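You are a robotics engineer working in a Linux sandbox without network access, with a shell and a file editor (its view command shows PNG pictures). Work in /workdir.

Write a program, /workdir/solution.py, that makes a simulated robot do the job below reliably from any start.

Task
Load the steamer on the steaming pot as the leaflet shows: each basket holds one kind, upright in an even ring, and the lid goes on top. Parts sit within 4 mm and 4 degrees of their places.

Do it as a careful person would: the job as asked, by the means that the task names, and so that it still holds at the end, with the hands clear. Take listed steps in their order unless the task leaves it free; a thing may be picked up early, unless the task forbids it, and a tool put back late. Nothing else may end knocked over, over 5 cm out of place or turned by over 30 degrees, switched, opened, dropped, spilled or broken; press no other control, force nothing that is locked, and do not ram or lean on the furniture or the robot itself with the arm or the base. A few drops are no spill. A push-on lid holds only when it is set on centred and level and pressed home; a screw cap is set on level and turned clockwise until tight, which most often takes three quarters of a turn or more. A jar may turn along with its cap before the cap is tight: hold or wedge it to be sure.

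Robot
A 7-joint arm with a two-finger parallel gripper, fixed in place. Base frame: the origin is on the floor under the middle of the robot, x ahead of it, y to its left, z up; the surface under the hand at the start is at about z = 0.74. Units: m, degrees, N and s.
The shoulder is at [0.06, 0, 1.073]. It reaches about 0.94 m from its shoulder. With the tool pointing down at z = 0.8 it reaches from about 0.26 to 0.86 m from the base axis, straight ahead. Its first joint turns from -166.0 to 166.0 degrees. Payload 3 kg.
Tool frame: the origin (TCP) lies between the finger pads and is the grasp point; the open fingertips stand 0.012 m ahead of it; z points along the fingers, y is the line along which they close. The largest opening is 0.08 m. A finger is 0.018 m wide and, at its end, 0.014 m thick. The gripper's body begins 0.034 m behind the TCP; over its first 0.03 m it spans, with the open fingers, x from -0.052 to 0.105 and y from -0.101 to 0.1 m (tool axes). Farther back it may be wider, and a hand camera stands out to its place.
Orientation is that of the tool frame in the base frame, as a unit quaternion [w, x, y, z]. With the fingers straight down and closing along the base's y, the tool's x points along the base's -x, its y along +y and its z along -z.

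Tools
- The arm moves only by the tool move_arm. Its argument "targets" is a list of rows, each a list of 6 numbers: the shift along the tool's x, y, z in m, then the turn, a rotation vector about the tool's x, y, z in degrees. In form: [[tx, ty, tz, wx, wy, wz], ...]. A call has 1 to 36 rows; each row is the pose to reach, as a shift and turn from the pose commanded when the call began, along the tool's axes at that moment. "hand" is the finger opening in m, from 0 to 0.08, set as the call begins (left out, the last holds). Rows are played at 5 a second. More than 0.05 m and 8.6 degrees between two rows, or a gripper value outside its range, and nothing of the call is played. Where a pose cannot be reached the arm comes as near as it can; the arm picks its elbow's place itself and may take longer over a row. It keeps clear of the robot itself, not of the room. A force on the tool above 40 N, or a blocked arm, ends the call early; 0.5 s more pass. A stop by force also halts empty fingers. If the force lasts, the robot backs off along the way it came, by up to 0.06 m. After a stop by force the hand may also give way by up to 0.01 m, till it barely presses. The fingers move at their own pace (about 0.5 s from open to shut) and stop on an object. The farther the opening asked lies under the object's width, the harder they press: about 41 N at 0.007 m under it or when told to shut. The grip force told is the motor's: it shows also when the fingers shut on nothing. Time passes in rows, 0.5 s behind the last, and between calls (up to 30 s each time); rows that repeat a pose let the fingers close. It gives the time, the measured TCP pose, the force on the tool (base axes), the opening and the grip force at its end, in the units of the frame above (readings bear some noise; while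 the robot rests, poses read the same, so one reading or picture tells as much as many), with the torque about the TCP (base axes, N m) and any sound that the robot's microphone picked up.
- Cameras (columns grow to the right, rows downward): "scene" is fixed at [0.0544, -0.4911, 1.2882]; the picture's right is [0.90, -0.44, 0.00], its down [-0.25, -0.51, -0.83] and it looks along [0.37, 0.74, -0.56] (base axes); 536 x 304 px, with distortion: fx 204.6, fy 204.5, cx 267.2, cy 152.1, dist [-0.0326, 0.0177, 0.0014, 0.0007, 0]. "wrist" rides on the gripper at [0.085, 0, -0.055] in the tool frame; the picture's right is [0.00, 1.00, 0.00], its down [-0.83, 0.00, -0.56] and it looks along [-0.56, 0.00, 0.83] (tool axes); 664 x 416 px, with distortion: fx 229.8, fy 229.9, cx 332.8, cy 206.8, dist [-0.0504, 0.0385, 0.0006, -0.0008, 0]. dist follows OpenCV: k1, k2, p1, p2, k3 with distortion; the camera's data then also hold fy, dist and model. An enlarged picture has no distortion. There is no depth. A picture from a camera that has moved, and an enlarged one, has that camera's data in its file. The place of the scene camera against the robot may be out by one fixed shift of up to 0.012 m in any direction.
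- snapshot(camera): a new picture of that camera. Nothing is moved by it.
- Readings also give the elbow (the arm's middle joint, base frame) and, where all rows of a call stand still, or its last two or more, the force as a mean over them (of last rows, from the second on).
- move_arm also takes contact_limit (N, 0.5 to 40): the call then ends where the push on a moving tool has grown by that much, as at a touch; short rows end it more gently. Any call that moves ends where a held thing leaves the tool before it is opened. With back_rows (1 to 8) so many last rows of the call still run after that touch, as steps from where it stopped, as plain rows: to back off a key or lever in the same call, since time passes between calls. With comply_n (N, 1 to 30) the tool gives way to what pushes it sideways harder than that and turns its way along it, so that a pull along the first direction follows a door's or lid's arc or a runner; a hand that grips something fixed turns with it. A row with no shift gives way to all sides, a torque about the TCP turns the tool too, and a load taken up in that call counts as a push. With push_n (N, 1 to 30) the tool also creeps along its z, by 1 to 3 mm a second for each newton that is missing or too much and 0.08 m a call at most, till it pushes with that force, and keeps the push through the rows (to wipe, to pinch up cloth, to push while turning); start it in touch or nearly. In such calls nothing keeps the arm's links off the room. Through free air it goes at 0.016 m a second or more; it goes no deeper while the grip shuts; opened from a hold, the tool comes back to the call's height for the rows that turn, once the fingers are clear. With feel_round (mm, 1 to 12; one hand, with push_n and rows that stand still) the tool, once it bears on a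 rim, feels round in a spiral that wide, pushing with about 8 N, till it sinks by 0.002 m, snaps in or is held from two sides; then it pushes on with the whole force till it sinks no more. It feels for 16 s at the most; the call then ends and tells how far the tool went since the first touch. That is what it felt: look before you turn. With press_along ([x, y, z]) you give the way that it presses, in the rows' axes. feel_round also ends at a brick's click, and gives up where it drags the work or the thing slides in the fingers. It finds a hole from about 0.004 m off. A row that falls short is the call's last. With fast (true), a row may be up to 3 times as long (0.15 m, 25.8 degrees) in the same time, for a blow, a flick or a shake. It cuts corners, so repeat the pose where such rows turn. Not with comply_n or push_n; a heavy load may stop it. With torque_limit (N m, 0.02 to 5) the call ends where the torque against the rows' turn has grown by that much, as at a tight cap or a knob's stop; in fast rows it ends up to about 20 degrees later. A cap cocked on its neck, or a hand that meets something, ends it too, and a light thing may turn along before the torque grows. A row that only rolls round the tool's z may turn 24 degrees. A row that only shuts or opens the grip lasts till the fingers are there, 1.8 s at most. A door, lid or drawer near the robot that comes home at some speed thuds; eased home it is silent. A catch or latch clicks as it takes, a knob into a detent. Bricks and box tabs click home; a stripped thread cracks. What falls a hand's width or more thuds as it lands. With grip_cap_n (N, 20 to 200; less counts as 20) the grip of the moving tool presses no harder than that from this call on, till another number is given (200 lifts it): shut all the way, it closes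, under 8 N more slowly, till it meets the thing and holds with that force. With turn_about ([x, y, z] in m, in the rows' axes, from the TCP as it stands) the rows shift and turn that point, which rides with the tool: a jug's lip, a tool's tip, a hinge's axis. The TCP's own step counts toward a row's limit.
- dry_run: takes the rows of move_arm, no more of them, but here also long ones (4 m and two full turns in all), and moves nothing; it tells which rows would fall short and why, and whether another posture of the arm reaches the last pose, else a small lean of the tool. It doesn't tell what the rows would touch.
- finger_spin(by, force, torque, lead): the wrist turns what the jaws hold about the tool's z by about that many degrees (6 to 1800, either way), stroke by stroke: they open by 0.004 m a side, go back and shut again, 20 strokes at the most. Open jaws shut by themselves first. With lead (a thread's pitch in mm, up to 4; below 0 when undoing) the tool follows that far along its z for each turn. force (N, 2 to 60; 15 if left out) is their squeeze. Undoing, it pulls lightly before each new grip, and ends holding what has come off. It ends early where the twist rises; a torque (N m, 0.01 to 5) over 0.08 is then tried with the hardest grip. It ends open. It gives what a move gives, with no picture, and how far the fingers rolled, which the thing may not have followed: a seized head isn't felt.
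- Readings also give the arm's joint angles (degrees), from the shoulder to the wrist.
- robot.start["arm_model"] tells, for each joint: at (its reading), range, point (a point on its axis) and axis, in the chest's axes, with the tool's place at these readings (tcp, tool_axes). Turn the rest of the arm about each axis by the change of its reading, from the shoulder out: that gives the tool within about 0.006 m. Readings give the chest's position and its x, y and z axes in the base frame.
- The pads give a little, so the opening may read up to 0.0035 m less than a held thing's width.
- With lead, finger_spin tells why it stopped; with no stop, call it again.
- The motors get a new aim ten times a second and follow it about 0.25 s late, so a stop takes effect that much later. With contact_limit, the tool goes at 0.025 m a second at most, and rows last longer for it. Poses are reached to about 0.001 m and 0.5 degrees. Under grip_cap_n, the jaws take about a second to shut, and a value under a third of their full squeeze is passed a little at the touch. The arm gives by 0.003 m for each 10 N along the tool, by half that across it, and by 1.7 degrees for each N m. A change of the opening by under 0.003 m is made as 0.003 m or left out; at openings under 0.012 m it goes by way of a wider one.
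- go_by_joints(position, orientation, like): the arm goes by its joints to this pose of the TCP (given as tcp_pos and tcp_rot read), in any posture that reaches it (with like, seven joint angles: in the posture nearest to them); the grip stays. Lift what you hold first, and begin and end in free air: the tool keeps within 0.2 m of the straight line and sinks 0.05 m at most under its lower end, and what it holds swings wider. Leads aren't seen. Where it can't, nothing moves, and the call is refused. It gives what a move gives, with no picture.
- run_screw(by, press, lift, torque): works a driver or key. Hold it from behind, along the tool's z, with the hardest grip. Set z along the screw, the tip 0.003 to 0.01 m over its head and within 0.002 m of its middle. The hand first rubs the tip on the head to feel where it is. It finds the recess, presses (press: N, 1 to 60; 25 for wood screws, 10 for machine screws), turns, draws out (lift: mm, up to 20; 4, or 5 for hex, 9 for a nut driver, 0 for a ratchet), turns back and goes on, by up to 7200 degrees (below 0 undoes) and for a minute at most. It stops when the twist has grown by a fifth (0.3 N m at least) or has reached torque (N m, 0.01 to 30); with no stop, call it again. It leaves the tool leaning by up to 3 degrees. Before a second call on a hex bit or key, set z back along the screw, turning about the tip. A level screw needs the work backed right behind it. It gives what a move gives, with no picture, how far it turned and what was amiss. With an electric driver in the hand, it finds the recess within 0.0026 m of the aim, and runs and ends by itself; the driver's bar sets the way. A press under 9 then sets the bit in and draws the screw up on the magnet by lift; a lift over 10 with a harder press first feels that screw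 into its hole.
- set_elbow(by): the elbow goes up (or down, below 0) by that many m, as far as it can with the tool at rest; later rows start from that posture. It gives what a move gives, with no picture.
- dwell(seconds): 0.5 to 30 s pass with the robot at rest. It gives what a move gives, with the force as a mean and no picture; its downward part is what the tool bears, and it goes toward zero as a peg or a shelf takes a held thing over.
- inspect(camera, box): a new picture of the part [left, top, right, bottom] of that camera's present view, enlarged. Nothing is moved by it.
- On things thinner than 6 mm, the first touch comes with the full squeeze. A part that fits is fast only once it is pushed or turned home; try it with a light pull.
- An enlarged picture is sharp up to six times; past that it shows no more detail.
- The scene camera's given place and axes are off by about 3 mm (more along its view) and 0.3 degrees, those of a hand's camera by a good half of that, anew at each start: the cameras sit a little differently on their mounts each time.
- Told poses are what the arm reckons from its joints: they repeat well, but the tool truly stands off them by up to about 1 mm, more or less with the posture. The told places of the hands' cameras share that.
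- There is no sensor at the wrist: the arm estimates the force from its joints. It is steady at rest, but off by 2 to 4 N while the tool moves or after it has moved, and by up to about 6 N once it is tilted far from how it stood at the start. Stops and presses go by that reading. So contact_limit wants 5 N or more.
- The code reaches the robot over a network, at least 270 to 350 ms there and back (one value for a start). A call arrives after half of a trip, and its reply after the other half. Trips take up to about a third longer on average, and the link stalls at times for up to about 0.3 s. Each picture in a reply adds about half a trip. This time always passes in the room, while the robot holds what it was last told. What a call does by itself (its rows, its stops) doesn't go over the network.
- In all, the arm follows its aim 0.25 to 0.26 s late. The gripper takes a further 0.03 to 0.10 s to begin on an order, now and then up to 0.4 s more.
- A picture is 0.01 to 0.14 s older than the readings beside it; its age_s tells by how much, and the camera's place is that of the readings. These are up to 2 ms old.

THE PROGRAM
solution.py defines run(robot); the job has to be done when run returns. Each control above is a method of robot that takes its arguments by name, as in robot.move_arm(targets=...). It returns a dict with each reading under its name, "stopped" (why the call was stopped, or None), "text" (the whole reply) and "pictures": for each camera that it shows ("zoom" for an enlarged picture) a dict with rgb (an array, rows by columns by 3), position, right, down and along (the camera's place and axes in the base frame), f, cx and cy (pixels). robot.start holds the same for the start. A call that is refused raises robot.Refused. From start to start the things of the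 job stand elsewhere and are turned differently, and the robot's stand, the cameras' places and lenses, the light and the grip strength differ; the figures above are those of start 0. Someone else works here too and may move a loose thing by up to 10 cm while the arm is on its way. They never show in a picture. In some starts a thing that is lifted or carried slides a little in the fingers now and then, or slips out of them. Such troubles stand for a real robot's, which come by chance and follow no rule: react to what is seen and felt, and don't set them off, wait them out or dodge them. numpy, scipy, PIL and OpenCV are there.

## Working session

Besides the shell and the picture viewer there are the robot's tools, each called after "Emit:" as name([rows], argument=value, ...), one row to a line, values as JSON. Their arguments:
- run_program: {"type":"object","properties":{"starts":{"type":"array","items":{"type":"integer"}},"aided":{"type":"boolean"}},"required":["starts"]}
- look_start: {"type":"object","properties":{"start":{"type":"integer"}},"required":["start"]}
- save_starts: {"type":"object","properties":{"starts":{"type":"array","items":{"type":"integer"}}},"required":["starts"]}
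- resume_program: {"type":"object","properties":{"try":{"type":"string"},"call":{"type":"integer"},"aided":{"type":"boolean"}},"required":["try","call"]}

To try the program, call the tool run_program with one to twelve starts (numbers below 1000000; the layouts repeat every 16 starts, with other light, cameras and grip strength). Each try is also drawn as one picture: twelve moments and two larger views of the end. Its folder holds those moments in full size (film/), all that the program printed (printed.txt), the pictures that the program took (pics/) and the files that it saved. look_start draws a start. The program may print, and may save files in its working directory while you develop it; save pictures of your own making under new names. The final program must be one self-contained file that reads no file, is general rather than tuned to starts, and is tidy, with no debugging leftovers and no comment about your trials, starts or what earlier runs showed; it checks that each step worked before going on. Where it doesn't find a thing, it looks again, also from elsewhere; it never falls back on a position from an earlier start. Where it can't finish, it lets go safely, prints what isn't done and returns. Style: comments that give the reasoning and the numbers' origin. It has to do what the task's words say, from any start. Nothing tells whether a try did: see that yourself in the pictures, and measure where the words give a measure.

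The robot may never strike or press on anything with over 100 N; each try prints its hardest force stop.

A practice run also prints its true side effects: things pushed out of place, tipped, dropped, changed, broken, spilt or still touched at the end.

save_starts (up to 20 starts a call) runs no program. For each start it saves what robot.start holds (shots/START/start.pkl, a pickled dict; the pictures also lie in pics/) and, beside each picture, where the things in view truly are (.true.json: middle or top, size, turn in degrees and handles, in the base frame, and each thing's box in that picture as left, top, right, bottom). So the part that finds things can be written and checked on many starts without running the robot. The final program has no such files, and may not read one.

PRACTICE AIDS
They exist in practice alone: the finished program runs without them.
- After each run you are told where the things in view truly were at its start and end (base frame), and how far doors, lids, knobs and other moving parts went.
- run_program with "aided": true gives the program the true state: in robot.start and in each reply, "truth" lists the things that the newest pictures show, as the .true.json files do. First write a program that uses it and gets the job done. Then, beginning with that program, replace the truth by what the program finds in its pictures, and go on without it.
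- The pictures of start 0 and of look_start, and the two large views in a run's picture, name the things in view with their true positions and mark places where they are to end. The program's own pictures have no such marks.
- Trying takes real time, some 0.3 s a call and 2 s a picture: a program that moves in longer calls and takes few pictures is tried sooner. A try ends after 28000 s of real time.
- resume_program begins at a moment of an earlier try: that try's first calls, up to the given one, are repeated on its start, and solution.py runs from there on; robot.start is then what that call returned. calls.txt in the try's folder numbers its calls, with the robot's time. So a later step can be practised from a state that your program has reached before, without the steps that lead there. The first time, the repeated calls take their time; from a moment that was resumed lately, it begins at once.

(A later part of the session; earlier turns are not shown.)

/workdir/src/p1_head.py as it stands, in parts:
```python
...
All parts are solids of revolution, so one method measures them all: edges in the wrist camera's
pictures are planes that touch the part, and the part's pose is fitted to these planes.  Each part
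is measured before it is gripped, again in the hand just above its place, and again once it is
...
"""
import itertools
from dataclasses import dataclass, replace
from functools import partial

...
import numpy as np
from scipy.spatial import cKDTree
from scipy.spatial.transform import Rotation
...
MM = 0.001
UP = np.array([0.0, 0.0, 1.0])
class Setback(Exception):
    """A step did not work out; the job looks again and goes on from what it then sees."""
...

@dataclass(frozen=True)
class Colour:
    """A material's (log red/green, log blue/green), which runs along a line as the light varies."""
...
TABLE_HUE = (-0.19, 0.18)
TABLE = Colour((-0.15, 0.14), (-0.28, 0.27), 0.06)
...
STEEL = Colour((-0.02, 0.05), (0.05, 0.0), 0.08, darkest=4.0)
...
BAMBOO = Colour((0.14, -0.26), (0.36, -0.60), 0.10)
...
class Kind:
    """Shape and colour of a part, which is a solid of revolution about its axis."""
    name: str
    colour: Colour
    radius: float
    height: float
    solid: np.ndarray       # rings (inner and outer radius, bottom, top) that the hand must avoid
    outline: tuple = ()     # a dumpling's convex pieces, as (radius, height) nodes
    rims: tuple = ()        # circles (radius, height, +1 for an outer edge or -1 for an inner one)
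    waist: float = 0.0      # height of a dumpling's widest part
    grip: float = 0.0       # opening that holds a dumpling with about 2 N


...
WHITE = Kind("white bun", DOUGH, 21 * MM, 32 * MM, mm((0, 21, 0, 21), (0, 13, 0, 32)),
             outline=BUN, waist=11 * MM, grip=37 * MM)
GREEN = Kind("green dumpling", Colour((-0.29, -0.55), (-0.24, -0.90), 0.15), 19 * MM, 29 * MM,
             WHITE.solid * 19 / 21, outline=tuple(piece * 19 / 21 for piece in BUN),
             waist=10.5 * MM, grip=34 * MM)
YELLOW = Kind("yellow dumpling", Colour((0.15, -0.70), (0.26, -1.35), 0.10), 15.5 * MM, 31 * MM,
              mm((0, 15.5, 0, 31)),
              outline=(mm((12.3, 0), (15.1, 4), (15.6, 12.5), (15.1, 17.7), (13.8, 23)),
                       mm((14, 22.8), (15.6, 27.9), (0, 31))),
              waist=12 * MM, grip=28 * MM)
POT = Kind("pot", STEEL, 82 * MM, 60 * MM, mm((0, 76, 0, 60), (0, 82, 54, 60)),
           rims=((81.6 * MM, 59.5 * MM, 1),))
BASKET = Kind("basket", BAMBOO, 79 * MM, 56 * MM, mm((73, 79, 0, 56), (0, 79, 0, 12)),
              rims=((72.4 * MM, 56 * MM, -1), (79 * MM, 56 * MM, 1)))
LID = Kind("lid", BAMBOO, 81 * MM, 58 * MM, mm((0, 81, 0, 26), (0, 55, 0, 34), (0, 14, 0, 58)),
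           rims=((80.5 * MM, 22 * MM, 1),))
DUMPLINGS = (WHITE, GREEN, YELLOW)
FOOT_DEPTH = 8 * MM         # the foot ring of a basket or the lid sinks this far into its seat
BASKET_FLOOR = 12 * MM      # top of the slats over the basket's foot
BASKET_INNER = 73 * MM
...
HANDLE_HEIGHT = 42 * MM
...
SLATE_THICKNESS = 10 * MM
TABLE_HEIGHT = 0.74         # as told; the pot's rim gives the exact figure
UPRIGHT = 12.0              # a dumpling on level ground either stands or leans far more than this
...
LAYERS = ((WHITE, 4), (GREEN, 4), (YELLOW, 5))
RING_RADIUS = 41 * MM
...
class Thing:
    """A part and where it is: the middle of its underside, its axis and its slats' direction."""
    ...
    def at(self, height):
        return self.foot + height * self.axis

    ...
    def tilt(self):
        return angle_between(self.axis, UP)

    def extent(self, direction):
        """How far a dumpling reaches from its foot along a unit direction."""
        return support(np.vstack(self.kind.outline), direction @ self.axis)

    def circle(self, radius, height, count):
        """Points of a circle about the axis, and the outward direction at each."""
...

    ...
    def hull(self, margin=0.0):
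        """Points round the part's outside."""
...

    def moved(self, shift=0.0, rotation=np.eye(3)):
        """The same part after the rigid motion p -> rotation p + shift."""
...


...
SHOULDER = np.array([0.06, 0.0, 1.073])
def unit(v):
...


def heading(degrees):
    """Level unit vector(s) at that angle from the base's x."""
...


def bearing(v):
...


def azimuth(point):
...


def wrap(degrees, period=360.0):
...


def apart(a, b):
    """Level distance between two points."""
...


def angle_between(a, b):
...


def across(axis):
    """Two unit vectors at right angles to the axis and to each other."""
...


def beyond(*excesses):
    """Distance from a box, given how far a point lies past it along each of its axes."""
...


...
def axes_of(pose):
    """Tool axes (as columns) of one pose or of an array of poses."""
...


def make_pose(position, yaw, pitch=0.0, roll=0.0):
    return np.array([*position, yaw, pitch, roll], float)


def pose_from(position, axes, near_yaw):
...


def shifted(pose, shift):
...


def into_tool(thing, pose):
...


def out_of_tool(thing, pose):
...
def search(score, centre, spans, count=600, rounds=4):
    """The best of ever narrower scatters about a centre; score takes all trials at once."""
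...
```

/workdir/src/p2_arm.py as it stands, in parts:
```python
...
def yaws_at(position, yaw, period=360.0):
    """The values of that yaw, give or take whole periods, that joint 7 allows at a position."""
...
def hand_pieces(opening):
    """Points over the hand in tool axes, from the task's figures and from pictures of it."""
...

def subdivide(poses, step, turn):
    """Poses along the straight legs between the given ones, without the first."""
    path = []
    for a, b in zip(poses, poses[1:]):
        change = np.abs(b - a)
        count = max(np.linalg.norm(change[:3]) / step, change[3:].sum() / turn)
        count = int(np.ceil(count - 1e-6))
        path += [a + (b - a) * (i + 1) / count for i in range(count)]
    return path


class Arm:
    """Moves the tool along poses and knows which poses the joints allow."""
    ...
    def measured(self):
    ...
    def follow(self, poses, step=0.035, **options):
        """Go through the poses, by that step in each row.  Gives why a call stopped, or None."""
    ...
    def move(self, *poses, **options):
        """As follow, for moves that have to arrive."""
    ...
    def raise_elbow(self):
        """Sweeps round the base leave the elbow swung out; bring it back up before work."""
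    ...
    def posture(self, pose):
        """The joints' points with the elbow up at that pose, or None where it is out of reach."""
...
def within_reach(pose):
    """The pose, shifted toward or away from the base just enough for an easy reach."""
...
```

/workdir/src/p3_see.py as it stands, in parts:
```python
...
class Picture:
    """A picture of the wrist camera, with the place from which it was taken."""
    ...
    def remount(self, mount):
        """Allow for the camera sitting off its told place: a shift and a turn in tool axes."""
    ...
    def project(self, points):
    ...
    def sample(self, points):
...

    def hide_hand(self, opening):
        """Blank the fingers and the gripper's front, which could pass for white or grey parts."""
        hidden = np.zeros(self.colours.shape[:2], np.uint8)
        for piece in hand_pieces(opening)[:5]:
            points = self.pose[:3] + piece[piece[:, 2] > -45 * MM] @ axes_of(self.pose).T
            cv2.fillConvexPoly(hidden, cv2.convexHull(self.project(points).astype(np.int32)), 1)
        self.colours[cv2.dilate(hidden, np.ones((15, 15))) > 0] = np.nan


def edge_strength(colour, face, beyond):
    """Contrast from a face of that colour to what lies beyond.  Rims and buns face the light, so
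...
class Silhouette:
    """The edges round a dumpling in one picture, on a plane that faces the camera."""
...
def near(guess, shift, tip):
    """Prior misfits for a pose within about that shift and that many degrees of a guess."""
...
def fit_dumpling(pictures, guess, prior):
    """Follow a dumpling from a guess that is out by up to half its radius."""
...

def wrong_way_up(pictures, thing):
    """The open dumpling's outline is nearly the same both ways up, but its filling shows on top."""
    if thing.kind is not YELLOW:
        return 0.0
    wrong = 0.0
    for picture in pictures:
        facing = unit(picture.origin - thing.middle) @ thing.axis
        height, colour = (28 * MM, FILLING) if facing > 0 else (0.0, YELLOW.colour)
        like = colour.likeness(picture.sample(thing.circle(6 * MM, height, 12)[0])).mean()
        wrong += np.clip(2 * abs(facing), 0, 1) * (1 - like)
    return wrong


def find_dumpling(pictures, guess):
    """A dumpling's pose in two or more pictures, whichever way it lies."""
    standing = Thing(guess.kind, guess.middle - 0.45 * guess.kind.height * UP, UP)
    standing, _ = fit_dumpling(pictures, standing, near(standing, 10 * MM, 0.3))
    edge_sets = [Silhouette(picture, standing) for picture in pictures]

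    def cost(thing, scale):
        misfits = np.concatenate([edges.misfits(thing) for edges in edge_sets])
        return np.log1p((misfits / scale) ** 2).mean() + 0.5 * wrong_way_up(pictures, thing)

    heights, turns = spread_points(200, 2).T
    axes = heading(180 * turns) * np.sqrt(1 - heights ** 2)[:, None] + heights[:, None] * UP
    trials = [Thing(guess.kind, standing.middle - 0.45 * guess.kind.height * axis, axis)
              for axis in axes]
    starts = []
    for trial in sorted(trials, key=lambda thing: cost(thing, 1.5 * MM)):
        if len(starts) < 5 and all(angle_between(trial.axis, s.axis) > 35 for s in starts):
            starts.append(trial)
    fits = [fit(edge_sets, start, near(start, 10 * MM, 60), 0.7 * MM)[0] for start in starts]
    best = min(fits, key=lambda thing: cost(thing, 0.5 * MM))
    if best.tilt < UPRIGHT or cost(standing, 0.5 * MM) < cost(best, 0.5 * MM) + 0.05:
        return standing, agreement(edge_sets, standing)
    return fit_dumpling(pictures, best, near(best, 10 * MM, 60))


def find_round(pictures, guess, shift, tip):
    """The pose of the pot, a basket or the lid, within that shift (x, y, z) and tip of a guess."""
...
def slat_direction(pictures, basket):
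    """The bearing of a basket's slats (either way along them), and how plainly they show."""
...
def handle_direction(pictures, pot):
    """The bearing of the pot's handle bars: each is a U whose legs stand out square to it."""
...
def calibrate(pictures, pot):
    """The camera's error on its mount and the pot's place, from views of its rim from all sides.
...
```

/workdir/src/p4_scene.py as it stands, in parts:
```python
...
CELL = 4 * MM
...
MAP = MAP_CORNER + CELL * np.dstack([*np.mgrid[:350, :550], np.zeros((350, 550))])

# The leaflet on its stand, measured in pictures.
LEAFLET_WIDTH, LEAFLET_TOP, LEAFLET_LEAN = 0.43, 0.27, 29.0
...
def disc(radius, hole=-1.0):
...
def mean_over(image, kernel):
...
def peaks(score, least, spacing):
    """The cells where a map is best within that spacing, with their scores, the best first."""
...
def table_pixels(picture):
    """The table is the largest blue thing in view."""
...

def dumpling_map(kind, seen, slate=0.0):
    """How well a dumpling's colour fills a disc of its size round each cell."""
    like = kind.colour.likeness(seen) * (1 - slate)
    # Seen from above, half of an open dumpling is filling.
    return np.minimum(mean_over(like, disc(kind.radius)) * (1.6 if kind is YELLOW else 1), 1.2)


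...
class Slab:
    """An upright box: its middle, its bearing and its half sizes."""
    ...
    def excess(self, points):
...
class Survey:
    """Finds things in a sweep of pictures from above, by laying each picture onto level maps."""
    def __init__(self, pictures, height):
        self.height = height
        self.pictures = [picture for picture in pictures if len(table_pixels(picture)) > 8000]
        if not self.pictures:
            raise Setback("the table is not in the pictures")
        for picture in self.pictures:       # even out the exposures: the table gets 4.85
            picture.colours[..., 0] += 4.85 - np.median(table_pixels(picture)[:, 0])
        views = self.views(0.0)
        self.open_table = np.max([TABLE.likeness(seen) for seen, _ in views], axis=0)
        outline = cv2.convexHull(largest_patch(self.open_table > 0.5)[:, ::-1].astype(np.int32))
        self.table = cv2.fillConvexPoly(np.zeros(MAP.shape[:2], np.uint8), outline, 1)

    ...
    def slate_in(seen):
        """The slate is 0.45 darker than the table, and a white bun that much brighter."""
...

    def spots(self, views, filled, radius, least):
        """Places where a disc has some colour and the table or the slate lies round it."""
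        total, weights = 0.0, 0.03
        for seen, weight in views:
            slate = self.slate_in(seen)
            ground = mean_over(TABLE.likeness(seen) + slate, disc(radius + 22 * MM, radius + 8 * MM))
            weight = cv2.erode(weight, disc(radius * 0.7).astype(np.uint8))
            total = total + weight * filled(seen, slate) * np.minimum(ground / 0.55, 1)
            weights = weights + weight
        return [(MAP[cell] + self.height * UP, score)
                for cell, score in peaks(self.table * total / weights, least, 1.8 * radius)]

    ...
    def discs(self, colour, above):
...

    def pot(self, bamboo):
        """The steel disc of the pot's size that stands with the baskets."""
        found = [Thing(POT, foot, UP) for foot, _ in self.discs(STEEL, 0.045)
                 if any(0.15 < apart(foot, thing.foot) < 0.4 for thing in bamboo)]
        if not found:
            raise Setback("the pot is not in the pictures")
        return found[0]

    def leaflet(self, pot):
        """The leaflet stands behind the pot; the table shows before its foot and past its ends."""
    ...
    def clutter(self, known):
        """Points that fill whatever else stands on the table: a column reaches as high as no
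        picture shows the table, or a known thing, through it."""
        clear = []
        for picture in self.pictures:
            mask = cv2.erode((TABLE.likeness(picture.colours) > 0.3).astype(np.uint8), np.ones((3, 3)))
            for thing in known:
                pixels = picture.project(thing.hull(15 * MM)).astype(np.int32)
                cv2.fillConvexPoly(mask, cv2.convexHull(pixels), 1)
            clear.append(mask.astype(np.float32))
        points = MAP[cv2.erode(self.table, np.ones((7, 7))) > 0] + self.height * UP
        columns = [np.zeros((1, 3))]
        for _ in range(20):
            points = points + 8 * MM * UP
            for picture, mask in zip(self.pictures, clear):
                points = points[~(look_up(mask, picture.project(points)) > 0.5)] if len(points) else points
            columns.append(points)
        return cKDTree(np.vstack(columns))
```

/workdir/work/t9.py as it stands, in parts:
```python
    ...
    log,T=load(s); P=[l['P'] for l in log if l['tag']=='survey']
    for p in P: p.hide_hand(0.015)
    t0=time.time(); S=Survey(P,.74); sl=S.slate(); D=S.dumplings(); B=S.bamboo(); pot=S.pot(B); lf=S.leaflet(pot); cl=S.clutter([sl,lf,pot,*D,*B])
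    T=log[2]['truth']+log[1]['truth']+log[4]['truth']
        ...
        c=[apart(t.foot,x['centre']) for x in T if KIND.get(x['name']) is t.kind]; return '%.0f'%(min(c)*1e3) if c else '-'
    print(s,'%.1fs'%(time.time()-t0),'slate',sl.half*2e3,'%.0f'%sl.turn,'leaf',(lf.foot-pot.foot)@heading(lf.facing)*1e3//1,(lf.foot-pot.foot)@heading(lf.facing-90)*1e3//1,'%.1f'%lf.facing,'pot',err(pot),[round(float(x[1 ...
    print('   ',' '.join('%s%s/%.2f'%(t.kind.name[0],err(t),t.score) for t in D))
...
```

```bash
cd /workdir && python3 - <<'E'
s=open('src/p4_scene.py').read()
a=s.index('    def spots(self'); b=s.index('    def pot(self')
s=s[:a]+'''    def spots(self, above, likeness, radius, least):
        """Places where a disc has some colour, with the table or the slate and no more of that
        colour round it."""
        ring = disc(radius + 22 * MM, radius + 8 * MM)
        total, weights = 0.0, 0.03
        for seen, weight in self.views(above):
            slate = self.slate_in(seen)
            like = likeness(seen) * (1 - slate)
            alone = np.clip(mean_over(TABLE.likeness(seen) + slate, ring) / 0.55, 0, 1) * np.clip(
                1.3 - 2.5 * mean_over(like, ring), 0, 1)
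            weight = cv2.erode(weight, disc(0.7 * radius).astype(np.uint8))
            total = total + weight * np.minimum(mean_over(like, disc(radius)), 1) * alone
            weights = weights + weight
        score = cv2.erode(self.table, np.ones((5, 5))) * total / weights
        return [(MAP[cell] + self.height * UP, value)
                for cell, value in peaks(score, least, min(2.4 * radius, radius + 60 * MM))]

    def dumplings(self, kind, slate):
        def likeness(seen):
            bright = np.nan_to_num(np.clip((seen[..., 0] - 4.85) / 0.25, 0, 1))
            return dumpling_likeness(kind, seen) * (bright if kind is WHITE else 1)

        return [Thing(kind, foot + SLATE_THICKNESS * UP * (slate.distance(foot) <= 0), UP, score=score)
                for foot, score in self.spots(0.02, likeness, kind.radius, 0.45)]

    def bamboo(self):
        """The baskets and the lid; only a basket shows slats."""
        things = []
        for foot, score in self.spots(0.035, BAMBOO.likeness, BASKET.radius, 0.5):
            stripes = max(slat_direction([picture], Thing(BASKET, foot, UP))[1]
                          for picture in self.pictures if apart(picture.origin, foot) < 0.35)
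            things.append(Thing(BASKET if stripes > 0.05 else LID, foot, UP, score=score))
        return things

'''+s[b:]
s=s.replace("self.discs(STEEL, 0.045)","self.spots(0.045, STEEL.likeness, POT.radius, 0.4)")
a=s.index('def dumpling_map'); b=s.index('@dataclass\nclass Slab')
s=s[:a]+'''def dumpling_likeness(kind, seen):
    """Seen from above, half of an open dumpling is filling, so its wrapper counts for more."""
    return kind.colour.likeness(seen) * (1.6 if kind is YELLOW else 1)


def dumplings_in(basket, kind, pictures):
    """Roughly where dumplings of that kind lie in a basket."""
    grid = CELL * np.dstack([*np.mgrid[-22:23, -22:23], np.zeros((45, 45))])
    filled = np.mean([mean_over(dumpling_likeness(kind, picture.sample(
        basket.at(BASKET_FLOOR + 0.02) + grid)), disc(kind.radius)) for picture in pictures], axis=0)
    filled *= np.linalg.norm(grid, axis=-1) < BASKET_INNER - 0.5 * kind.radius
    return [Thing(kind, basket.at(BASKET_FLOOR) + grid[cell], UP)
            for cell, _ in peaks(filled, 0.45, 1.8 * kind.radius)]


'''+s[b:]
s+='''class Scene:
    """What is known to stand on the table, and how much room it leaves."""

    def __init__(self):
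        self.height = TABLE_HEIGHT
        self.table = self.slate = self.leaflet = self.clutter = None
        self.stack = []         # the pot and what has been set on it for good
        self.loaded = []        # the dumplings in the top basket
        self.loose = []

    def remove(self, thing):
        self.loose = [other for other in self.loose if other is not thing]
        self.loaded = [other for other in self.loaded if other is not thing]

    def handles(self):
        pot = self.stack[0]
        return Slab(pot.at(HANDLE_HEIGHT), pot.turn, mm(26, 107, 8))

    def room(self, points, without=None):
        """How far each point lies from all but the ground and the one thing left out."""
        middle = points.reshape(-1, 3).mean(axis=0)
        spread = np.linalg.norm(points - middle, axis=-1).max()
        things = [thing for thing in self.stack + self.loaded + self.loose if thing is not without
                  and np.linalg.norm(thing.middle - middle) < spread + 1.2 * thing.kind.radius + FAR]
        clutter = self.clutter.query(points, distance_upper_bound=FAR)[0] - 5 * MM
        return np.min([np.minimum(clutter, FAR)] + [
            thing.distance(points) for thing in [self.leaflet, self.handles(), *things]], axis=0)

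    def above_ground(self, points):
        """Height over the table or the slate, whose edges are known to about 3 mm."""
        on_slate = self.slate.excess(points)[..., :2].max(axis=-1) < 3 * MM
        return points[..., 2] - self.height - SLATE_THICKNESS * on_slate

    def share_seen(self, eye, thing):
        """How much of a dumpling's outline no other thing hides from an eye."""
        sight = unit(eye - thing.middle)
        outline = replace(thing, foot=thing.middle, axis=sight).circle(0.8 * thing.kind.radius, 0, 10)[0]
        rays = outline[:, None] + unit(eye - outline)[:, None] * np.arange(0.005, 0.1, 0.004)[:, None]
        return (self.room(rays, without=thing) > 0).all(axis=1).mean()

    def free_spots(self, start):
        """Level places in easy reach where a dumpling has room all round, with what speaks against
        each: little room, and a long way from the start."""
        points = MAP + self.height * UP
        reach = np.linalg.norm((points - SHOULDER)[..., :2], axis=-1)
        fit = ((cv2.erode(self.table, disc(0.06).astype(np.uint8)) > 0) & (reach > 0.38) & (reach < 0.7)
               & (np.abs(self.slate.excess(points)[..., :2].max(axis=-1)) > 0.035)
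               & (np.linalg.norm(points - self.stack[0].foot, axis=-1) > 0.21))
        points[..., 2] -= self.above_ground(points)
        room = np.zeros(fit.shape)
        room[fit] = self.room(points[fit] + 0.015 * UP)
        merit = (room > 0.04) * (10 + room / 0.02 - np.linalg.norm(points - start, axis=-1) / 0.15)
        return [(points[cell], merit.max() - value) for cell, value in peaks(merit, 0.0, 0.04)[:12]]


'''
s=s.replace('''# The leaflet on its stand''','''FAR = 0.08                  # things farther off than this are of no concern to the hand

# The leaflet on its stand''')
open('src/p4_scene.py','w').write(s)

s=open('src/p3_see.py').read()
s=s.replace('''    def hide_hand(self, opening):
        """Blank the fingers and the gripper's front, which could pass for white or grey parts."""
        hidden = np.zeros(self.colours.shape[:2], np.uint8)
        for piece in hand_pieces(opening)[:5]:
            points = self.pose[:3] + piece[piece[:, 2] > -45 * MM] @ axes_of(self.pose).T
            cv2.fillConvexPoly(hidden, cv2.convexHull(self.project(points).astype(np.int32)), 1)
        self.colours[cv2.dilate(hidden, np.ones((15, 15))) > 0] = np.nan
''','''    def covered_by(self, hulls):
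        """The pixels that convex bodies cover; each is given by points round it."""
        mask = np.zeros(self.colours.shape[:2], np.uint8)
        for points in hulls:
            cv2.fillConvexPoly(mask, cv2.convexHull(self.project(points).astype(np.int32)), 1)
        return mask

    def blank(self, opening, things):
        """Leave out some things, and the fingers and the gripper's front, which are white."""
        hand = [self.pose[:3] + piece[piece[:, 2] > -45 * MM] @ axes_of(self.pose).T
                for piece in hand_pieces(opening)[:5]]
        hidden = cv2.dilate(self.covered_by(hand), np.ones((15, 15)))
        self.colours[hidden + self.covered_by([thing.hull(3 * MM) for thing in things]) > 0] = np.nan
''')
s=s.replace('''    standing = Thing(guess.kind, guess.middle - 0.45 * guess.kind.height * UP, UP)
''','''    standing = Thing(guess.kind, guess.middle - 0.45 * guess.kind.height * UP, UP)
    standing = centred(pictures, standing, mm(18, 18, 8))
''')
s=s.replace('''def wrong_way_up(''','''def centred(pictures, guess, spans):
    """The guess, shifted by up to these spans to where the dumpling's colour ends all round it."""
    kind = guess.kind

    def score(middles):
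        total = 0.0
        for picture in pictures:
            out = kind.radius * Silhouette.RING[::2] @ across(unit(guess.middle - picture.origin))
            outside = picture.sample(middles[:, None] + 1.4 * out)
            strength = [edge_strength(kind.colour, picture.sample(middles[:, None] + share * out), outside)
                        for share in (0.55, 0.8)]
            total = total + np.minimum(strength, 0.3).mean(axis=(0, 2))
        return total

    return guess.moved(search(score, guess.middle, spans, rounds=2) - guess.middle)


def wrong_way_up(''')
open('src/p3_see.py','w').write(s)
s=open('src/p4_scene.py').read()
a=s.index('        clear = []\n'); b=s.index('        points = MAP[cv2.erode(self.table')
s=s[:a]+'''        hulls = [thing.hull(15 * MM) for thing in known]
        clear = [np.float32(picture.covered_by(hulls) | cv2.erode(
            np.uint8(TABLE.likeness(picture.colours) > 0.3), np.ones((3, 3)))) for picture in self.pictures]
'''+s[b:]
open('src/p4_scene.py','w').write(s)
E
cat > src/p5_job.py <<'E'
# ---------------------------------------------------------------------------------------------
# Moving among the things, and looking at them
# ---------------------------------------------------------------------------------------------

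APPROACH = 0.05             # the hand comes and goes straight along its fingers for this far
SURVEY_HEIGHT = 1.12        # of the TCP: a hand's width over the leaflet and the finished steamer


def backed(pose, distance):
    return shifted(pose, -distance * axes_of(pose)[:, 2])


class Camera:
    """Takes the wrist camera's pictures and knows its colour cast and its error on its mount."""

    def __init__(self, arm):
        self.arm = arm
        data, tool = arm.robot.start["pictures"]["wrist"], axes_of(arm.pose)
        self.place = (data["position"] - arm.pose[:3]) @ tool
        self.axes = np.array([data["right"], data["down"], data["along"]]) @ tool
        self.focal, self.centre = data["f"], np.array([data["cx"], data["cy"]])
        self.corner = np.array(np.shape(data["rgb"])[1::-1]) - 1
        self.cast = np.zeros(3, np.float32)
        self.mount = np.zeros(6)

    def eye(self, pose):
        return pose[:3] + axes_of(pose) @ self.place

    def pose_to_see(self, point, distance, yaw, pitch, lower):
        """The pose that shows a point from that distance, so many degrees under the middle row."""
        tool = axes_of(make_pose(point, yaw, pitch))
        sight = heading(lower)[:2] @ self.axes[[2, 1]]
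        return make_pose(point - tool @ (distance * sight + self.place), yaw, pitch)

    def picture(self, data):
        picture = Picture(data, self.arm.measured)
        picture.remount(self.mount)
        picture.colours -= self.cast
        return picture

    def snapshot(self):
        return self.picture(self.arm.robot.snapshot(camera="wrist")["pictures"]["wrist"])

    def zoom(self, thing, margin=0.02):
        """An enlarged picture of a thing and that margin round it."""
        pose = self.arm.measured
        local = (thing.hull(margin) - self.eye(pose)) @ axes_of(pose) @ self.axes.T
        pixels = self.centre + self.focal * local[:, :2] / np.maximum(local[:, 2:], 0.01)
        first = np.clip(pixels.min(axis=0), 0, self.corner - 60)
        last = np.clip(pixels.max(axis=0), first + 60, self.corner)
        reply = self.arm.robot.inspect(camera="wrist", box=[int(v) for v in (*first, *last)])
        return self.picture(reply["pictures"]["zoom"])

    def balance(self, pictures):
        """Take the colour cast out of these pictures and all later ones."""
        table = np.vstack([table_pixels(picture) for picture in pictures])
        if not len(table):
            raise Setback("the table is not in the pictures")
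        change = np.r_[0.0, np.median(table[:, 1:], axis=0) - TABLE_HUE].astype(np.float32)
        self.cast += change
        for picture in pictures:
            picture.colours -= change


class Worker:
    """The arm, its camera and what it knows of the table."""

    def __init__(self, robot):
        self.arm = Arm(robot)
        self.camera = Camera(self.arm)
        self.scene = Scene()
        self.held = None        # the part in the hand, in tool axes
        self.surveys = 0
        self.false_alarms = []  # places where a close look did not find what the survey showed

    # -- planning ------------------------------------------------------------------------------

    def room(self, poses, points, without=None):
        """The least room of points that ride with the tool.  The ground's height is known far
        better than the places of things, so a millimetre over it counts as four."""
        poses = np.atleast_2d(poses)
        points = poses[:, None, :3] + points @ axes_of(poses).transpose(0, 2, 1)
        return min(self.scene.room(points, without).min(), 4 * self.scene.above_ground(points).min())

    def arm_fits(self, pose):
        """Whether the joints allow a pose with the forearm and wrist, 0.06 m in radius, clear."""
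        joints = self.arm.posture(pose)
        return joints is not None and self.scene.room(np.linspace(joints[3], joints[5], 8)).min() > 0.065

    def cheapest(self, options, trouble):
        """Of (cost, pose, ...) options, the best once the slow trouble(pose, ...) is added."""
        best, lowest = None, np.inf
        for cost, *option in sorted(options, key=lambda option: option[0]):
            if cost >= lowest:
                break
            cost += trouble(*option)
            if cost < lowest:
                best, lowest = option, cost
        return best

    def tightness(self, pose, points, without=None, least=3 * MM, plenty=15 * MM):
        """What speaks against working at a pose: 0 with plenty of room, 3 with the least."""
        way = [backed(pose, share * APPROACH) for share in (0, 0.4, 1)]
        if not (self.arm_fits(way[0]) and self.arm_fits(way[-1])):
            return np.inf
        room = self.room(way, points, without)
        return 3 * max(plenty - room, 0) / (plenty - least) if room >= least else np.inf

    def turning(self, yaw):
        """A small cost, so that the wrist does not turn more than it has to."""
        return abs(yaw - self.arm.pose[3]) / 300

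    def travel(self, goal):
        """Go to a pose in free air: straight if that way is clear, else over the things."""
        start = self.arm.pose
        points = hand_points(self.arm.opening)
        if self.held:
            points = np.vstack([points, self.held.hull()])
        needed = min(0.02, 0.8 * self.room([start, goal], points))
        routes = [[start, goal]]
        for height in np.arange(max(start[2], goal[2]), SURVEY_HEIGHT + 0.08, 0.03):
            over = [make_pose([*pose[:2], height], pose[3]) for pose in (start, goal)]
            routes.append([start, *map(within_reach, over[:1] + subdivide(over, 0.05, 45)), goal])
        for route in routes:
            path = subdivide(route, 0.015, 8.0) or [goal]
            if self.room(path, points) >= needed and all(map(self.arm_fits, path[1:])):
                self.arm.move(*route[1:])
                self.arm.raise_elbow()
                return
        raise Setback("there is no clear way for the hand")

    # -- looking -------------------------------------------------------------------------------

    def sweep(self, azimuths, radius, yaw):
        """Pictures from above, with the TCP that far out and the hand turned that far from the arm."""
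        pictures = []
        for angle in sorted(azimuths, reverse=azimuth(self.arm.pose) > np.mean(azimuths)):
            # At a pitch of 22 the fingers leave free all that lies straight under the camera.
            goal = make_pose(SHOULDER * [1, 1, 0] + radius * heading(angle) + SURVEY_HEIGHT * UP,
                             angle + yaw, 22)
            raised = make_pose([*self.arm.pose[:2], SURVEY_HEIGHT], *self.arm.pose[3:5].clip(
                [-np.inf, 0], [np.inf, 22]))
            self.arm.move(*map(within_reach, [raised] + subdivide([raised, goal], 0.08, 45)))
            pictures.append(self.camera.snapshot())
            pictures[-1].blank(self.arm.opening, self.scene.stack[1:])
        return pictures

    def survey(self):
        """Look over the whole table, each time from other places, and note all that is on it."""
        scene = self.scene
        offset = wrap(11.0 * self.surveys, 30.0)
        self.surveys += 1
        self.arm.hand(0.015)        # nearly shut fingers hide the least
        pictures = self.sweep(np.arange(-75, 76, 30) + offset, 0.56, 0)
        self.camera.balance(pictures)
        # With the hand turned round, the camera stands over the far half of the table.
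        angles = [azimuth(picture.pose) for picture in pictures if len(table_pixels(picture)) > 40000]
        if angles:
            pictures += self.sweep(np.arange(min(angles), max(angles) + 15, 25), 0.6, 180)
        survey = Survey(pictures, scene.height)
        scene.table, scene.slate, scene.loose = survey.table, survey.slate(), survey.bamboo()
        if len(scene.stack) < 2:
            scene.stack = [survey.pot(scene.loose)]
        scene.leaflet = scene.leaflet or survey.leaflet(scene.stack[0])
        large = [scene.leaflet, *scene.stack, *scene.loose]
        scene.loose += [piece for kind in DUMPLINGS for piece in survey.dumplings(kind, scene.slate)
                        if min(thing.distance(piece.middle) for thing in large) > 0]
        for thing in scene.loose:
            thing.score -= 0.3 * sum(apart(thing.foot, place) < 0.015 for place in self.false_alarms)
        scene.clutter = survey.clutter([scene.slate, scene.leaflet, *scene.stack, *scene.loose])
        self.arm.hand(0.06)
        if len(scene.stack) < 2:
            self.measure_pot()

    def measure_pot(self):
        """See the pot from all round; that also shows how the camera sits on its mount."""
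        scene, pot = self.scene, self.scene.stack[0]
        pictures = []
        for turn, distance, pitch in ((190, 0.2, 0), (180, 0.3, 25), (100, 0.2, 0), (10, 0.2, 0),
                                      (0, 0.3, 30), (-80, 0.2, 0)):
            self.travel(within_reach(self.camera.pose_to_see(
                pot.at(POT.height), distance, azimuth(pot.foot) + turn, pitch, -8)))
            pictures.append(self.camera.zoom(pot, 0.03))
        mount, found, agreed = calibrate(pictures, pot)
        if agreed < 0.6:
            raise Setback("the pot's rim does not show clearly")
        self.camera.mount = mount
        # The bars' bearing is taken toward the right of one who reads the leaflet.
        right = scene.leaflet.facing - 90
        found.turn = right + wrap(handle_direction(pictures, found) - right, 180)
        scene.stack, scene.height = [found], found.foot[2]

    def two_views(self, thing):
        """Enlarged pictures of a thing from two sides."""
        small = thing.kind in DUMPLINGS
        # (distance, pitch, degrees under the picture's middle), the best first.  A dumpling's
        # outline tells most from the side; a basket has to be seen down to its floor.
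        views = (((0.175, 0, 10), (0.175, 20, 10), (0.23, 0, 0), (0.23, 25, 5), (0.3, 20, 0)) if small
                 else ((0.25, 20, -6), (0.25, 5, 0), (0.32, 20, -6)))
        target = thing.middle if small else thing.at(thing.kind.rims[0][1])
        points = hand_points(self.arm.opening)

        def trouble(pose):
            if not self.arm_fits(pose) or self.room(pose, points) < 0.02:
                return np.inf
            return 6 * (1 - self.scene.share_seen(self.camera.eye(pose), thing)) if small else 0.0

        pictures = []
        for _ in range(2):
            options = []
            for rank, (distance, pitch, lower) in enumerate(views):
                for yaw in yaws_at(target, self.arm.pose[3], 15):
                    pose = self.camera.pose_to_see(target, distance, yaw, pitch, lower)
                    # Lines of sight 55 (35) degrees apart fix the depth as well as the rest.
                    narrow = sum(max((55 if small else 35) - angle_between(
                        unit(self.camera.eye(pose) - target), unit(other.origin - target)), 0)
                        for other in pictures)
                    options.append((0.4 * rank + self.turning(yaw) + narrow / 12, pose))
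            best = self.cheapest(options, trouble)
            if not best:
                raise Setback(f"the {thing.kind.name} cannot be seen from close by")
            self.travel(best[0])
            pictures.append(self.camera.zoom(thing, 0.025))
        return pictures

    def accept(self, thing, found, agreed, least=0.4):
        """Note a new measurement of a thing, if the pictures bear it out."""
        if agreed < least:
            self.false_alarms.append(thing.foot)
            raise Setback(f"the {thing.kind.name} is not where it was")
        thing.foot, thing.axis = found.foot, found.axis

    def measure(self, thing, with_slats=True):
        pictures = self.two_views(thing)
        if thing.kind in DUMPLINGS:
            seen = min(self.scene.share_seen(picture.origin, thing) for picture in pictures)
            self.accept(thing, *find_dumpling(pictures, thing), 0.55 * max(seen, 0.5))
        elif thing.foot[2] < self.scene.height + 0.01:
            self.accept(thing, *find_round(pictures, thing, mm(20, 20, 4), 1))
        else:
            self.accept(thing, *find_round(pictures, thing, mm(10, 10, 8), 6))
        if thing.kind is BASKET and with_slats:
            thing.turn = slat_direction(pictures, thing)[0]
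        return pictures

    def confirm(self, thing):
        """A last look on the way in.  Gives how far the thing is from where it was measured."""
        before = thing.middle
        if thing.kind in DUMPLINGS:
            seen = self.scene.share_seen(self.camera.eye(self.arm.pose), thing)
            if seen > 0.6:
                found, agreed = fit_dumpling([self.camera.zoom(thing)], thing, near(thing, 0.6 * MM, 1))
                self.accept(thing, found, agreed, 0.4 * seen)
        else:
            self.accept(thing, *find_round([self.camera.zoom(thing)], thing, mm(5, 5, 2), 0.5), 0.35)
        return thing.middle - before

    def look_at_held(self):
        """See where the part now lies in the hand; it may have swivelled or slid on the way."""
        pose = self.arm.measured
        guess = out_of_tool(self.held, pose)
        pictures = [self.camera.zoom(guess)]
        if guess.kind in DUMPLINGS:
            found, agreed = fit_dumpling(pictures, guess, near(guess, 1.5 * MM, 3))
            if agreed < 0.6:
                slid = centred(pictures, guess, mm(12, 12, 12))
                found, agreed = fit_dumpling(pictures, slid, near(guess, 4 * MM, 10))
        else:
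            found, agreed = find_round(pictures, guess, mm(10, 10, 10), 8)
        if agreed < 0.35:
            raise Setback(f"the {guess.kind.name} does not show in the hand")
        if found.kind is BASKET:
            found.turn = slat_direction(pictures, found)[0]
        self.held = into_tool(found, pose)
        return found

    # -- gripping ------------------------------------------------------------------------------

    def take(self, thing, grip, opening):
        """Come in along the fingers, looking again on the way, close on the thing and lift it."""
        arm = self.arm
        arm.hand(opening)
        self.travel(backed(grip, APPROACH))
        grip = shifted(grip, self.confirm(thing) * [1, 1, 0])
        arm.move(grip, step=0.01, contact_limit=10)
        shift = self.confirm(thing) * [1, 1, 0]
        if np.linalg.norm(shift) > 1.5 * MM:
            arm.move(shifted(grip, shift), contact_limit=10)
        arm.hand(thing.kind.grip)
        if not self.feels(thing.kind):
            arm.hand(opening)
            raise Setback(f"the fingers missed the {thing.kind.name}")
        self.held = into_tool(thing, arm.measured)
        # Closing centres a dumpling between the pads.
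        self.held.foot[1] -= self.held.middle[1] * (thing.kind in DUMPLINGS)
        self.source = arm.pose
        self.scene.remove(thing)
        arm.move(backed(arm.pose, APPROACH), step=0.015)

    def feels(self, kind):
        """Fingers that stop at a set opening press only if something is there; fingers told to
        shut press anyway, but a basket's wall keeps them 5 mm apart."""
        if kind in DUMPLINGS:
            return self.arm.reading["grip_force"] > 0.5
        return self.arm.opening > 2.5 * MM

    def let_go(self, pose, opening):
        """Lower the held part to a pose of the tool, open and leave.  Gives the part as it was left."""
        arm = self.arm
        arm.move(backed(pose, 0.012), step=0.01, contact_limit=10)
        # The arm sags a little off its aim; aim that much beyond.
        arm.move(pose + (arm.pose - arm.measured), step=0.004, contact_limit=10)
        thing = out_of_tool(self.held, arm.measured)
        self.held = None
        arm.hand(opening)
        arm.move(backed(arm.pose, APPROACH), step=0.015)
        return thing


# ---------------------------------------------------------------------------------------------
# The job
# ---------------------------------------------------------------------------------------------

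# With its fingers at the table, the hand can pitch from -25 (camera down) to 45 degrees.
PITCHES = np.arange(-25, 46, 5.0)
WALL_GRIP = (75.7 * MM, 41 * MM)    # middle of a basket's wall, 15 mm under its rim
KNOB_GRIP = 49 * MM                 # the fingertips stay 3 mm over the lid's dome


def awkwardness(piece, tilt):
    """What speaks against letting a dumpling go at that tilt.  Within its tipping angle it
    rights itself; beyond that it is best left lying as it lay."""
    return np.where(tilt < piece.kind.tipping, tilt / 12, 8 + np.abs(tilt - piece.tilt) / 12)


def tilts_at_pitches(axis):
    """The tilts of an axis that rides with the tool, at each of PITCHES."""
    return np.array([angle_between(axes_of(make_pose(UP, 0, pitch)) @ axis, UP) for pitch in PITCHES])


class Job(Worker):
    """The leaflet's steps."""

    # -- dumplings -----------------------------------------------------------------------------

    def plan_grip(self, piece, pitches=PITCHES):
        """The best (pose, opening) at which to take a dumpling so that it can be stood upright."""
        kind, options = piece.kind, []
        for yaw, pitch in itertools.product(yaws_at(piece.foot, bearing(piece.axis), 10), pitches):
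            pose = make_pose(piece.at(kind.waist if piece.tilt < 60 else kind.height / 2.4), yaw, pitch)
            axis = piece.axis @ axes_of(pose)
            if abs(axis[1]) > 0.25:         # the pads have to meet it square, at its widest
                continue
            cost = self.turning(yaw) + 4 * abs(axis[1]) + abs(pitch) / 40
            if piece.tilt < UPRIGHT:
                cost += abs(pitch) / 12 + 1.5 * (abs(pitch) > 10)
            else:
                cost += (awkwardness(piece, tilts_at_pitches(axis)) + np.abs(PITCHES) / 40).min()
            # The pads reach 12 mm past the TCP; the waist best lies about halfway there.
            options += [(cost + 0.4 * i + 0.8 * j, backed(pose, back), 2 * kind.radius + spare)
                        for i, back in enumerate(mm(5, 7, 9)) for j, spare in enumerate(mm(14, 6))]
        return self.cheapest(options, lambda pose, opening: self.tightness(
            pose, hand_points(opening), piece, least=1.5 * MM if piece in self.scene.loaded else 3 * MM))

    def take_dumpling(self, piece):
        self.measure(piece)
        plan = self.plan_grip(piece)
        if not plan:
            self.false_alarms.append(piece.foot)
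            raise Setback(f"the hand has no room at a {piece.kind.name}")
        self.take(piece, *plan)

    def release_pose(self, spot, yaw, pitch, drop):
        """The pose that holds the dumpling's middle over a spot, its lowest point that far up."""
        piece = out_of_tool(self.held, make_pose(np.zeros(3), yaw, pitch))
        lowest = piece.foot[2] - piece.extent(-UP)
        return make_pose(spot + drop * UP - [*piece.middle[:2], lowest], yaw, pitch)

    def set_aside(self):
        """Put the held dumpling on a free spot, as nearly upright as the hand can turn it."""
        piece = out_of_tool(self.held, self.arm.pose)
        opening = 2 * piece.kind.radius + 12 * MM
        tilts = tilts_at_pitches(self.held.axis)
        costs = awkwardness(piece, tilts) + np.abs(PITCHES) / 40
        options = []
        for spot, against in self.scene.free_spots(piece.foot):
            for yaw, k in itertools.product(yaws_at(spot, azimuth(spot), 30), np.argsort(costs)[:6]):
                # One that stays lying is best left across the arm, which can pitch farthest so.
                along = abs(heading(yaw) @ heading(azimuth(spot))) * (tilts[k] > piece.kind.tipping)
                pose = self.release_pose(spot, yaw, PITCHES[k], 0.0)
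                options += [(costs[k] + against + along + self.turning(yaw) + drop / (4 * MM),
                             shifted(pose, drop * UP)) for drop in mm(1.5, 4, 7)]
        points = hand_points(opening)
        plan = self.cheapest(options, lambda pose: self.tightness(pose, points))
        if not plan:
            raise Setback(f"there is no free spot for a {piece.kind.name}")
        self.travel(backed(plan[0], APPROACH))
        piece = self.let_go(plan[0], opening)
        self.scene.loose.append(piece)
        return piece

    def set_in_basket(self, place):
        """Stand the held dumpling on its place, with the fingers along the ring."""
        kind = self.held.kind
        opening = 2 * kind.radius + 4 * MM
        pitch = PITCHES[tilts_at_pitches(self.held.axis).argmin()]
        outward = bearing(place - self.scene.stack[-1].foot)
        options = [(self.turning(yaw), self.release_pose(place, yaw, pitch, 1 * MM))
                   for yaw in yaws_at(place, outward, 10)]
        points = hand_points(opening)
        plan = self.cheapest(options, lambda pose: self.tightness(pose, points, least=0.0, plenty=6 * MM))
        if plan:
            self.travel(backed(plan[0], APPROACH))
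        if not plan or self.look_at_held().tilt > UPRIGHT:
            return False
        self.scene.loaded.append(self.let_go(self.release_pose(place, *plan[0][3:5], 1 * MM), opening))
        return True

    def bring(self, piece, place):
        """Bring a dumpling to its place; one that cannot be gripped from above, upright, is first
        stood on a free spot and gripped anew."""
        for _ in range(5):
            self.take_dumpling(piece)
            if piece.tilt < UPRIGHT and abs(self.arm.pose[4]) < 12 and self.set_in_basket(place):
                return
            piece = self.set_aside()
        raise Setback(f"a {piece.kind.name} will not stand up")

    def candidates(self, kind, count):
        """The loose parts of a kind that showed most plainly, no more of them than there can be."""
        found = [thing for thing in self.scene.loose if thing.kind is kind]
        return sorted(found, key=lambda thing: -thing.score)[:count]

    def clear_round_pot(self):
        """Move away the dumplings that the hand could not get at beside the growing steamer."""
        scene, pot = self.scene, self.scene.stack[0]
        for layer, (kind, count) in enumerate(LAYERS):
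            for piece in self.candidates(kind, count):
                scene.stack = [pot] + [Thing(BASKET, pot.at(POT.height + i * BASKET.height), UP)
                                       for i in range(layer + 1)]
                hemmed = apart(piece.foot, pot.foot) < 0.15 or (
                    apart(piece.foot, pot.foot) < 0.25 and not self.plan_grip(piece, [0.0]))
                scene.stack = [pot]
                if hemmed:
                    self.take_dumpling(piece)
                    self.set_aside()

    def look_into_basket(self, kind):
        scene, basket = self.scene, self.scene.stack[-1]
        pictures = self.measure(basket, with_slats=False)
        fits = [find_dumpling(pictures, guess) for guess in dumplings_in(basket, kind, pictures)]
        scene.loaded = [piece for piece, agreed in fits if agreed > 0.3]

    def fill(self, kind, count):
        """Load the top basket, looking after each dumpling whether all stand on their places."""
        scene, basket = self.scene, self.scene.stack[-1]
        corrections = 0
        for _ in range(count + 8):
            self.look_into_basket(kind)
            places = basket.at(BASKET_FLOOR) + RING_RADIUS * heading(
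                basket.turn + (np.arange(count) + 0.5) * 360 / count)
            errors = np.array([[np.linalg.norm(piece.foot - place) + piece.tilt * MM for place in places]
                               for piece in scene.loaded]).reshape(-1, count)
            pairs = sorted(zip(*linear_sum_assignment(errors)), key=lambda pair: -errors[pair])
            # Of the 4 mm allowed, half is left for the basket's own error and that of measuring;
            # a ring that keeps needing help is given more.
            if pairs and errors[pairs[0]] > (2 * MM if corrections < 3 else 3 * MM):
                corrections += 1
                self.bring(scene.loaded[pairs[0][0]], places[pairs[0][1]])
            elif len(pairs) == count:
                return
            else:
                spare = self.candidates(kind, count - len(pairs))
                if not spare:
                    raise Setback(f"a {kind.name} is missing")
                free = min(set(range(count)) - {place for _, place in pairs})
                self.bring(min(spare, key=lambda piece: apart(piece.foot, basket.foot)), places[free])
        raise Setback(f"the ring of {kind.name}s is not even")

    # -- baskets and lid -----------------------------------------------------------------------

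    def seat(self, kind):
        """Where the next part belongs: on the pot's axis, as far as the part under it lets it."""
        pot, top = self.scene.stack[0], self.scene.stack[-1]
        foot = top.at(top.kind.height - FOOT_DEPTH)
        foot[:2] += np.clip(pot.foot[:2] - foot[:2], -0.8 * MM, 0.8 * MM)
        return Thing(kind, foot, UP, pot.turn)

    def seating_pose(self, part, pose, seat, turn):
        """The pose of the tool after the motion that turns the part by that much about the
        vertical, levels it and puts it on its seat."""
        rotation = (Rotation.from_rotvec(turn * UP, degrees=True)
                    * Rotation.from_rotvec(np.cross(part.axis, UP))).as_matrix()
        return pose_from(seat.foot + rotation @ (pose[:3] - part.foot), rotation @ axes_of(pose),
                         pose[3] + turn)

    def move_onto(self, part, seat):
        """Carry a basket by its wall, or the lid by its knob, and set it on its seat."""
        basket = part.kind is BASKET
        opening = 0.03 if basket else 0.05
        points, options = hand_points(opening), []
        for yaw, side in itertools.product(yaws_at(part.foot, 0, 10), (-1, 1) if basket else (0,)):
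            axes = Rotation.from_rotvec(np.cross(UP, part.axis)).as_matrix() @ axes_of(make_pose(UP, yaw))
            grip = pose_from(part.at(WALL_GRIP[1] if basket else KNOB_GRIP)
                             + side * WALL_GRIP[0] * axes[:, 1], axes, yaw)
            for end in yaws_at(seat.foot, yaw + (seat.turn - part.turn) * basket, 180 if basket else 30):
                options.append((self.turning(yaw) + abs(end - yaw) / 200, grip,
                                self.seating_pose(part, grip, seat, end - yaw)))
        plan = self.cheapest(options, lambda *poses: sum(
            self.tightness(pose, points, part, plenty=0.025) for pose in poses))
        if not plan:
            raise Setback(f"the hand has no room at the {part.kind.name}")
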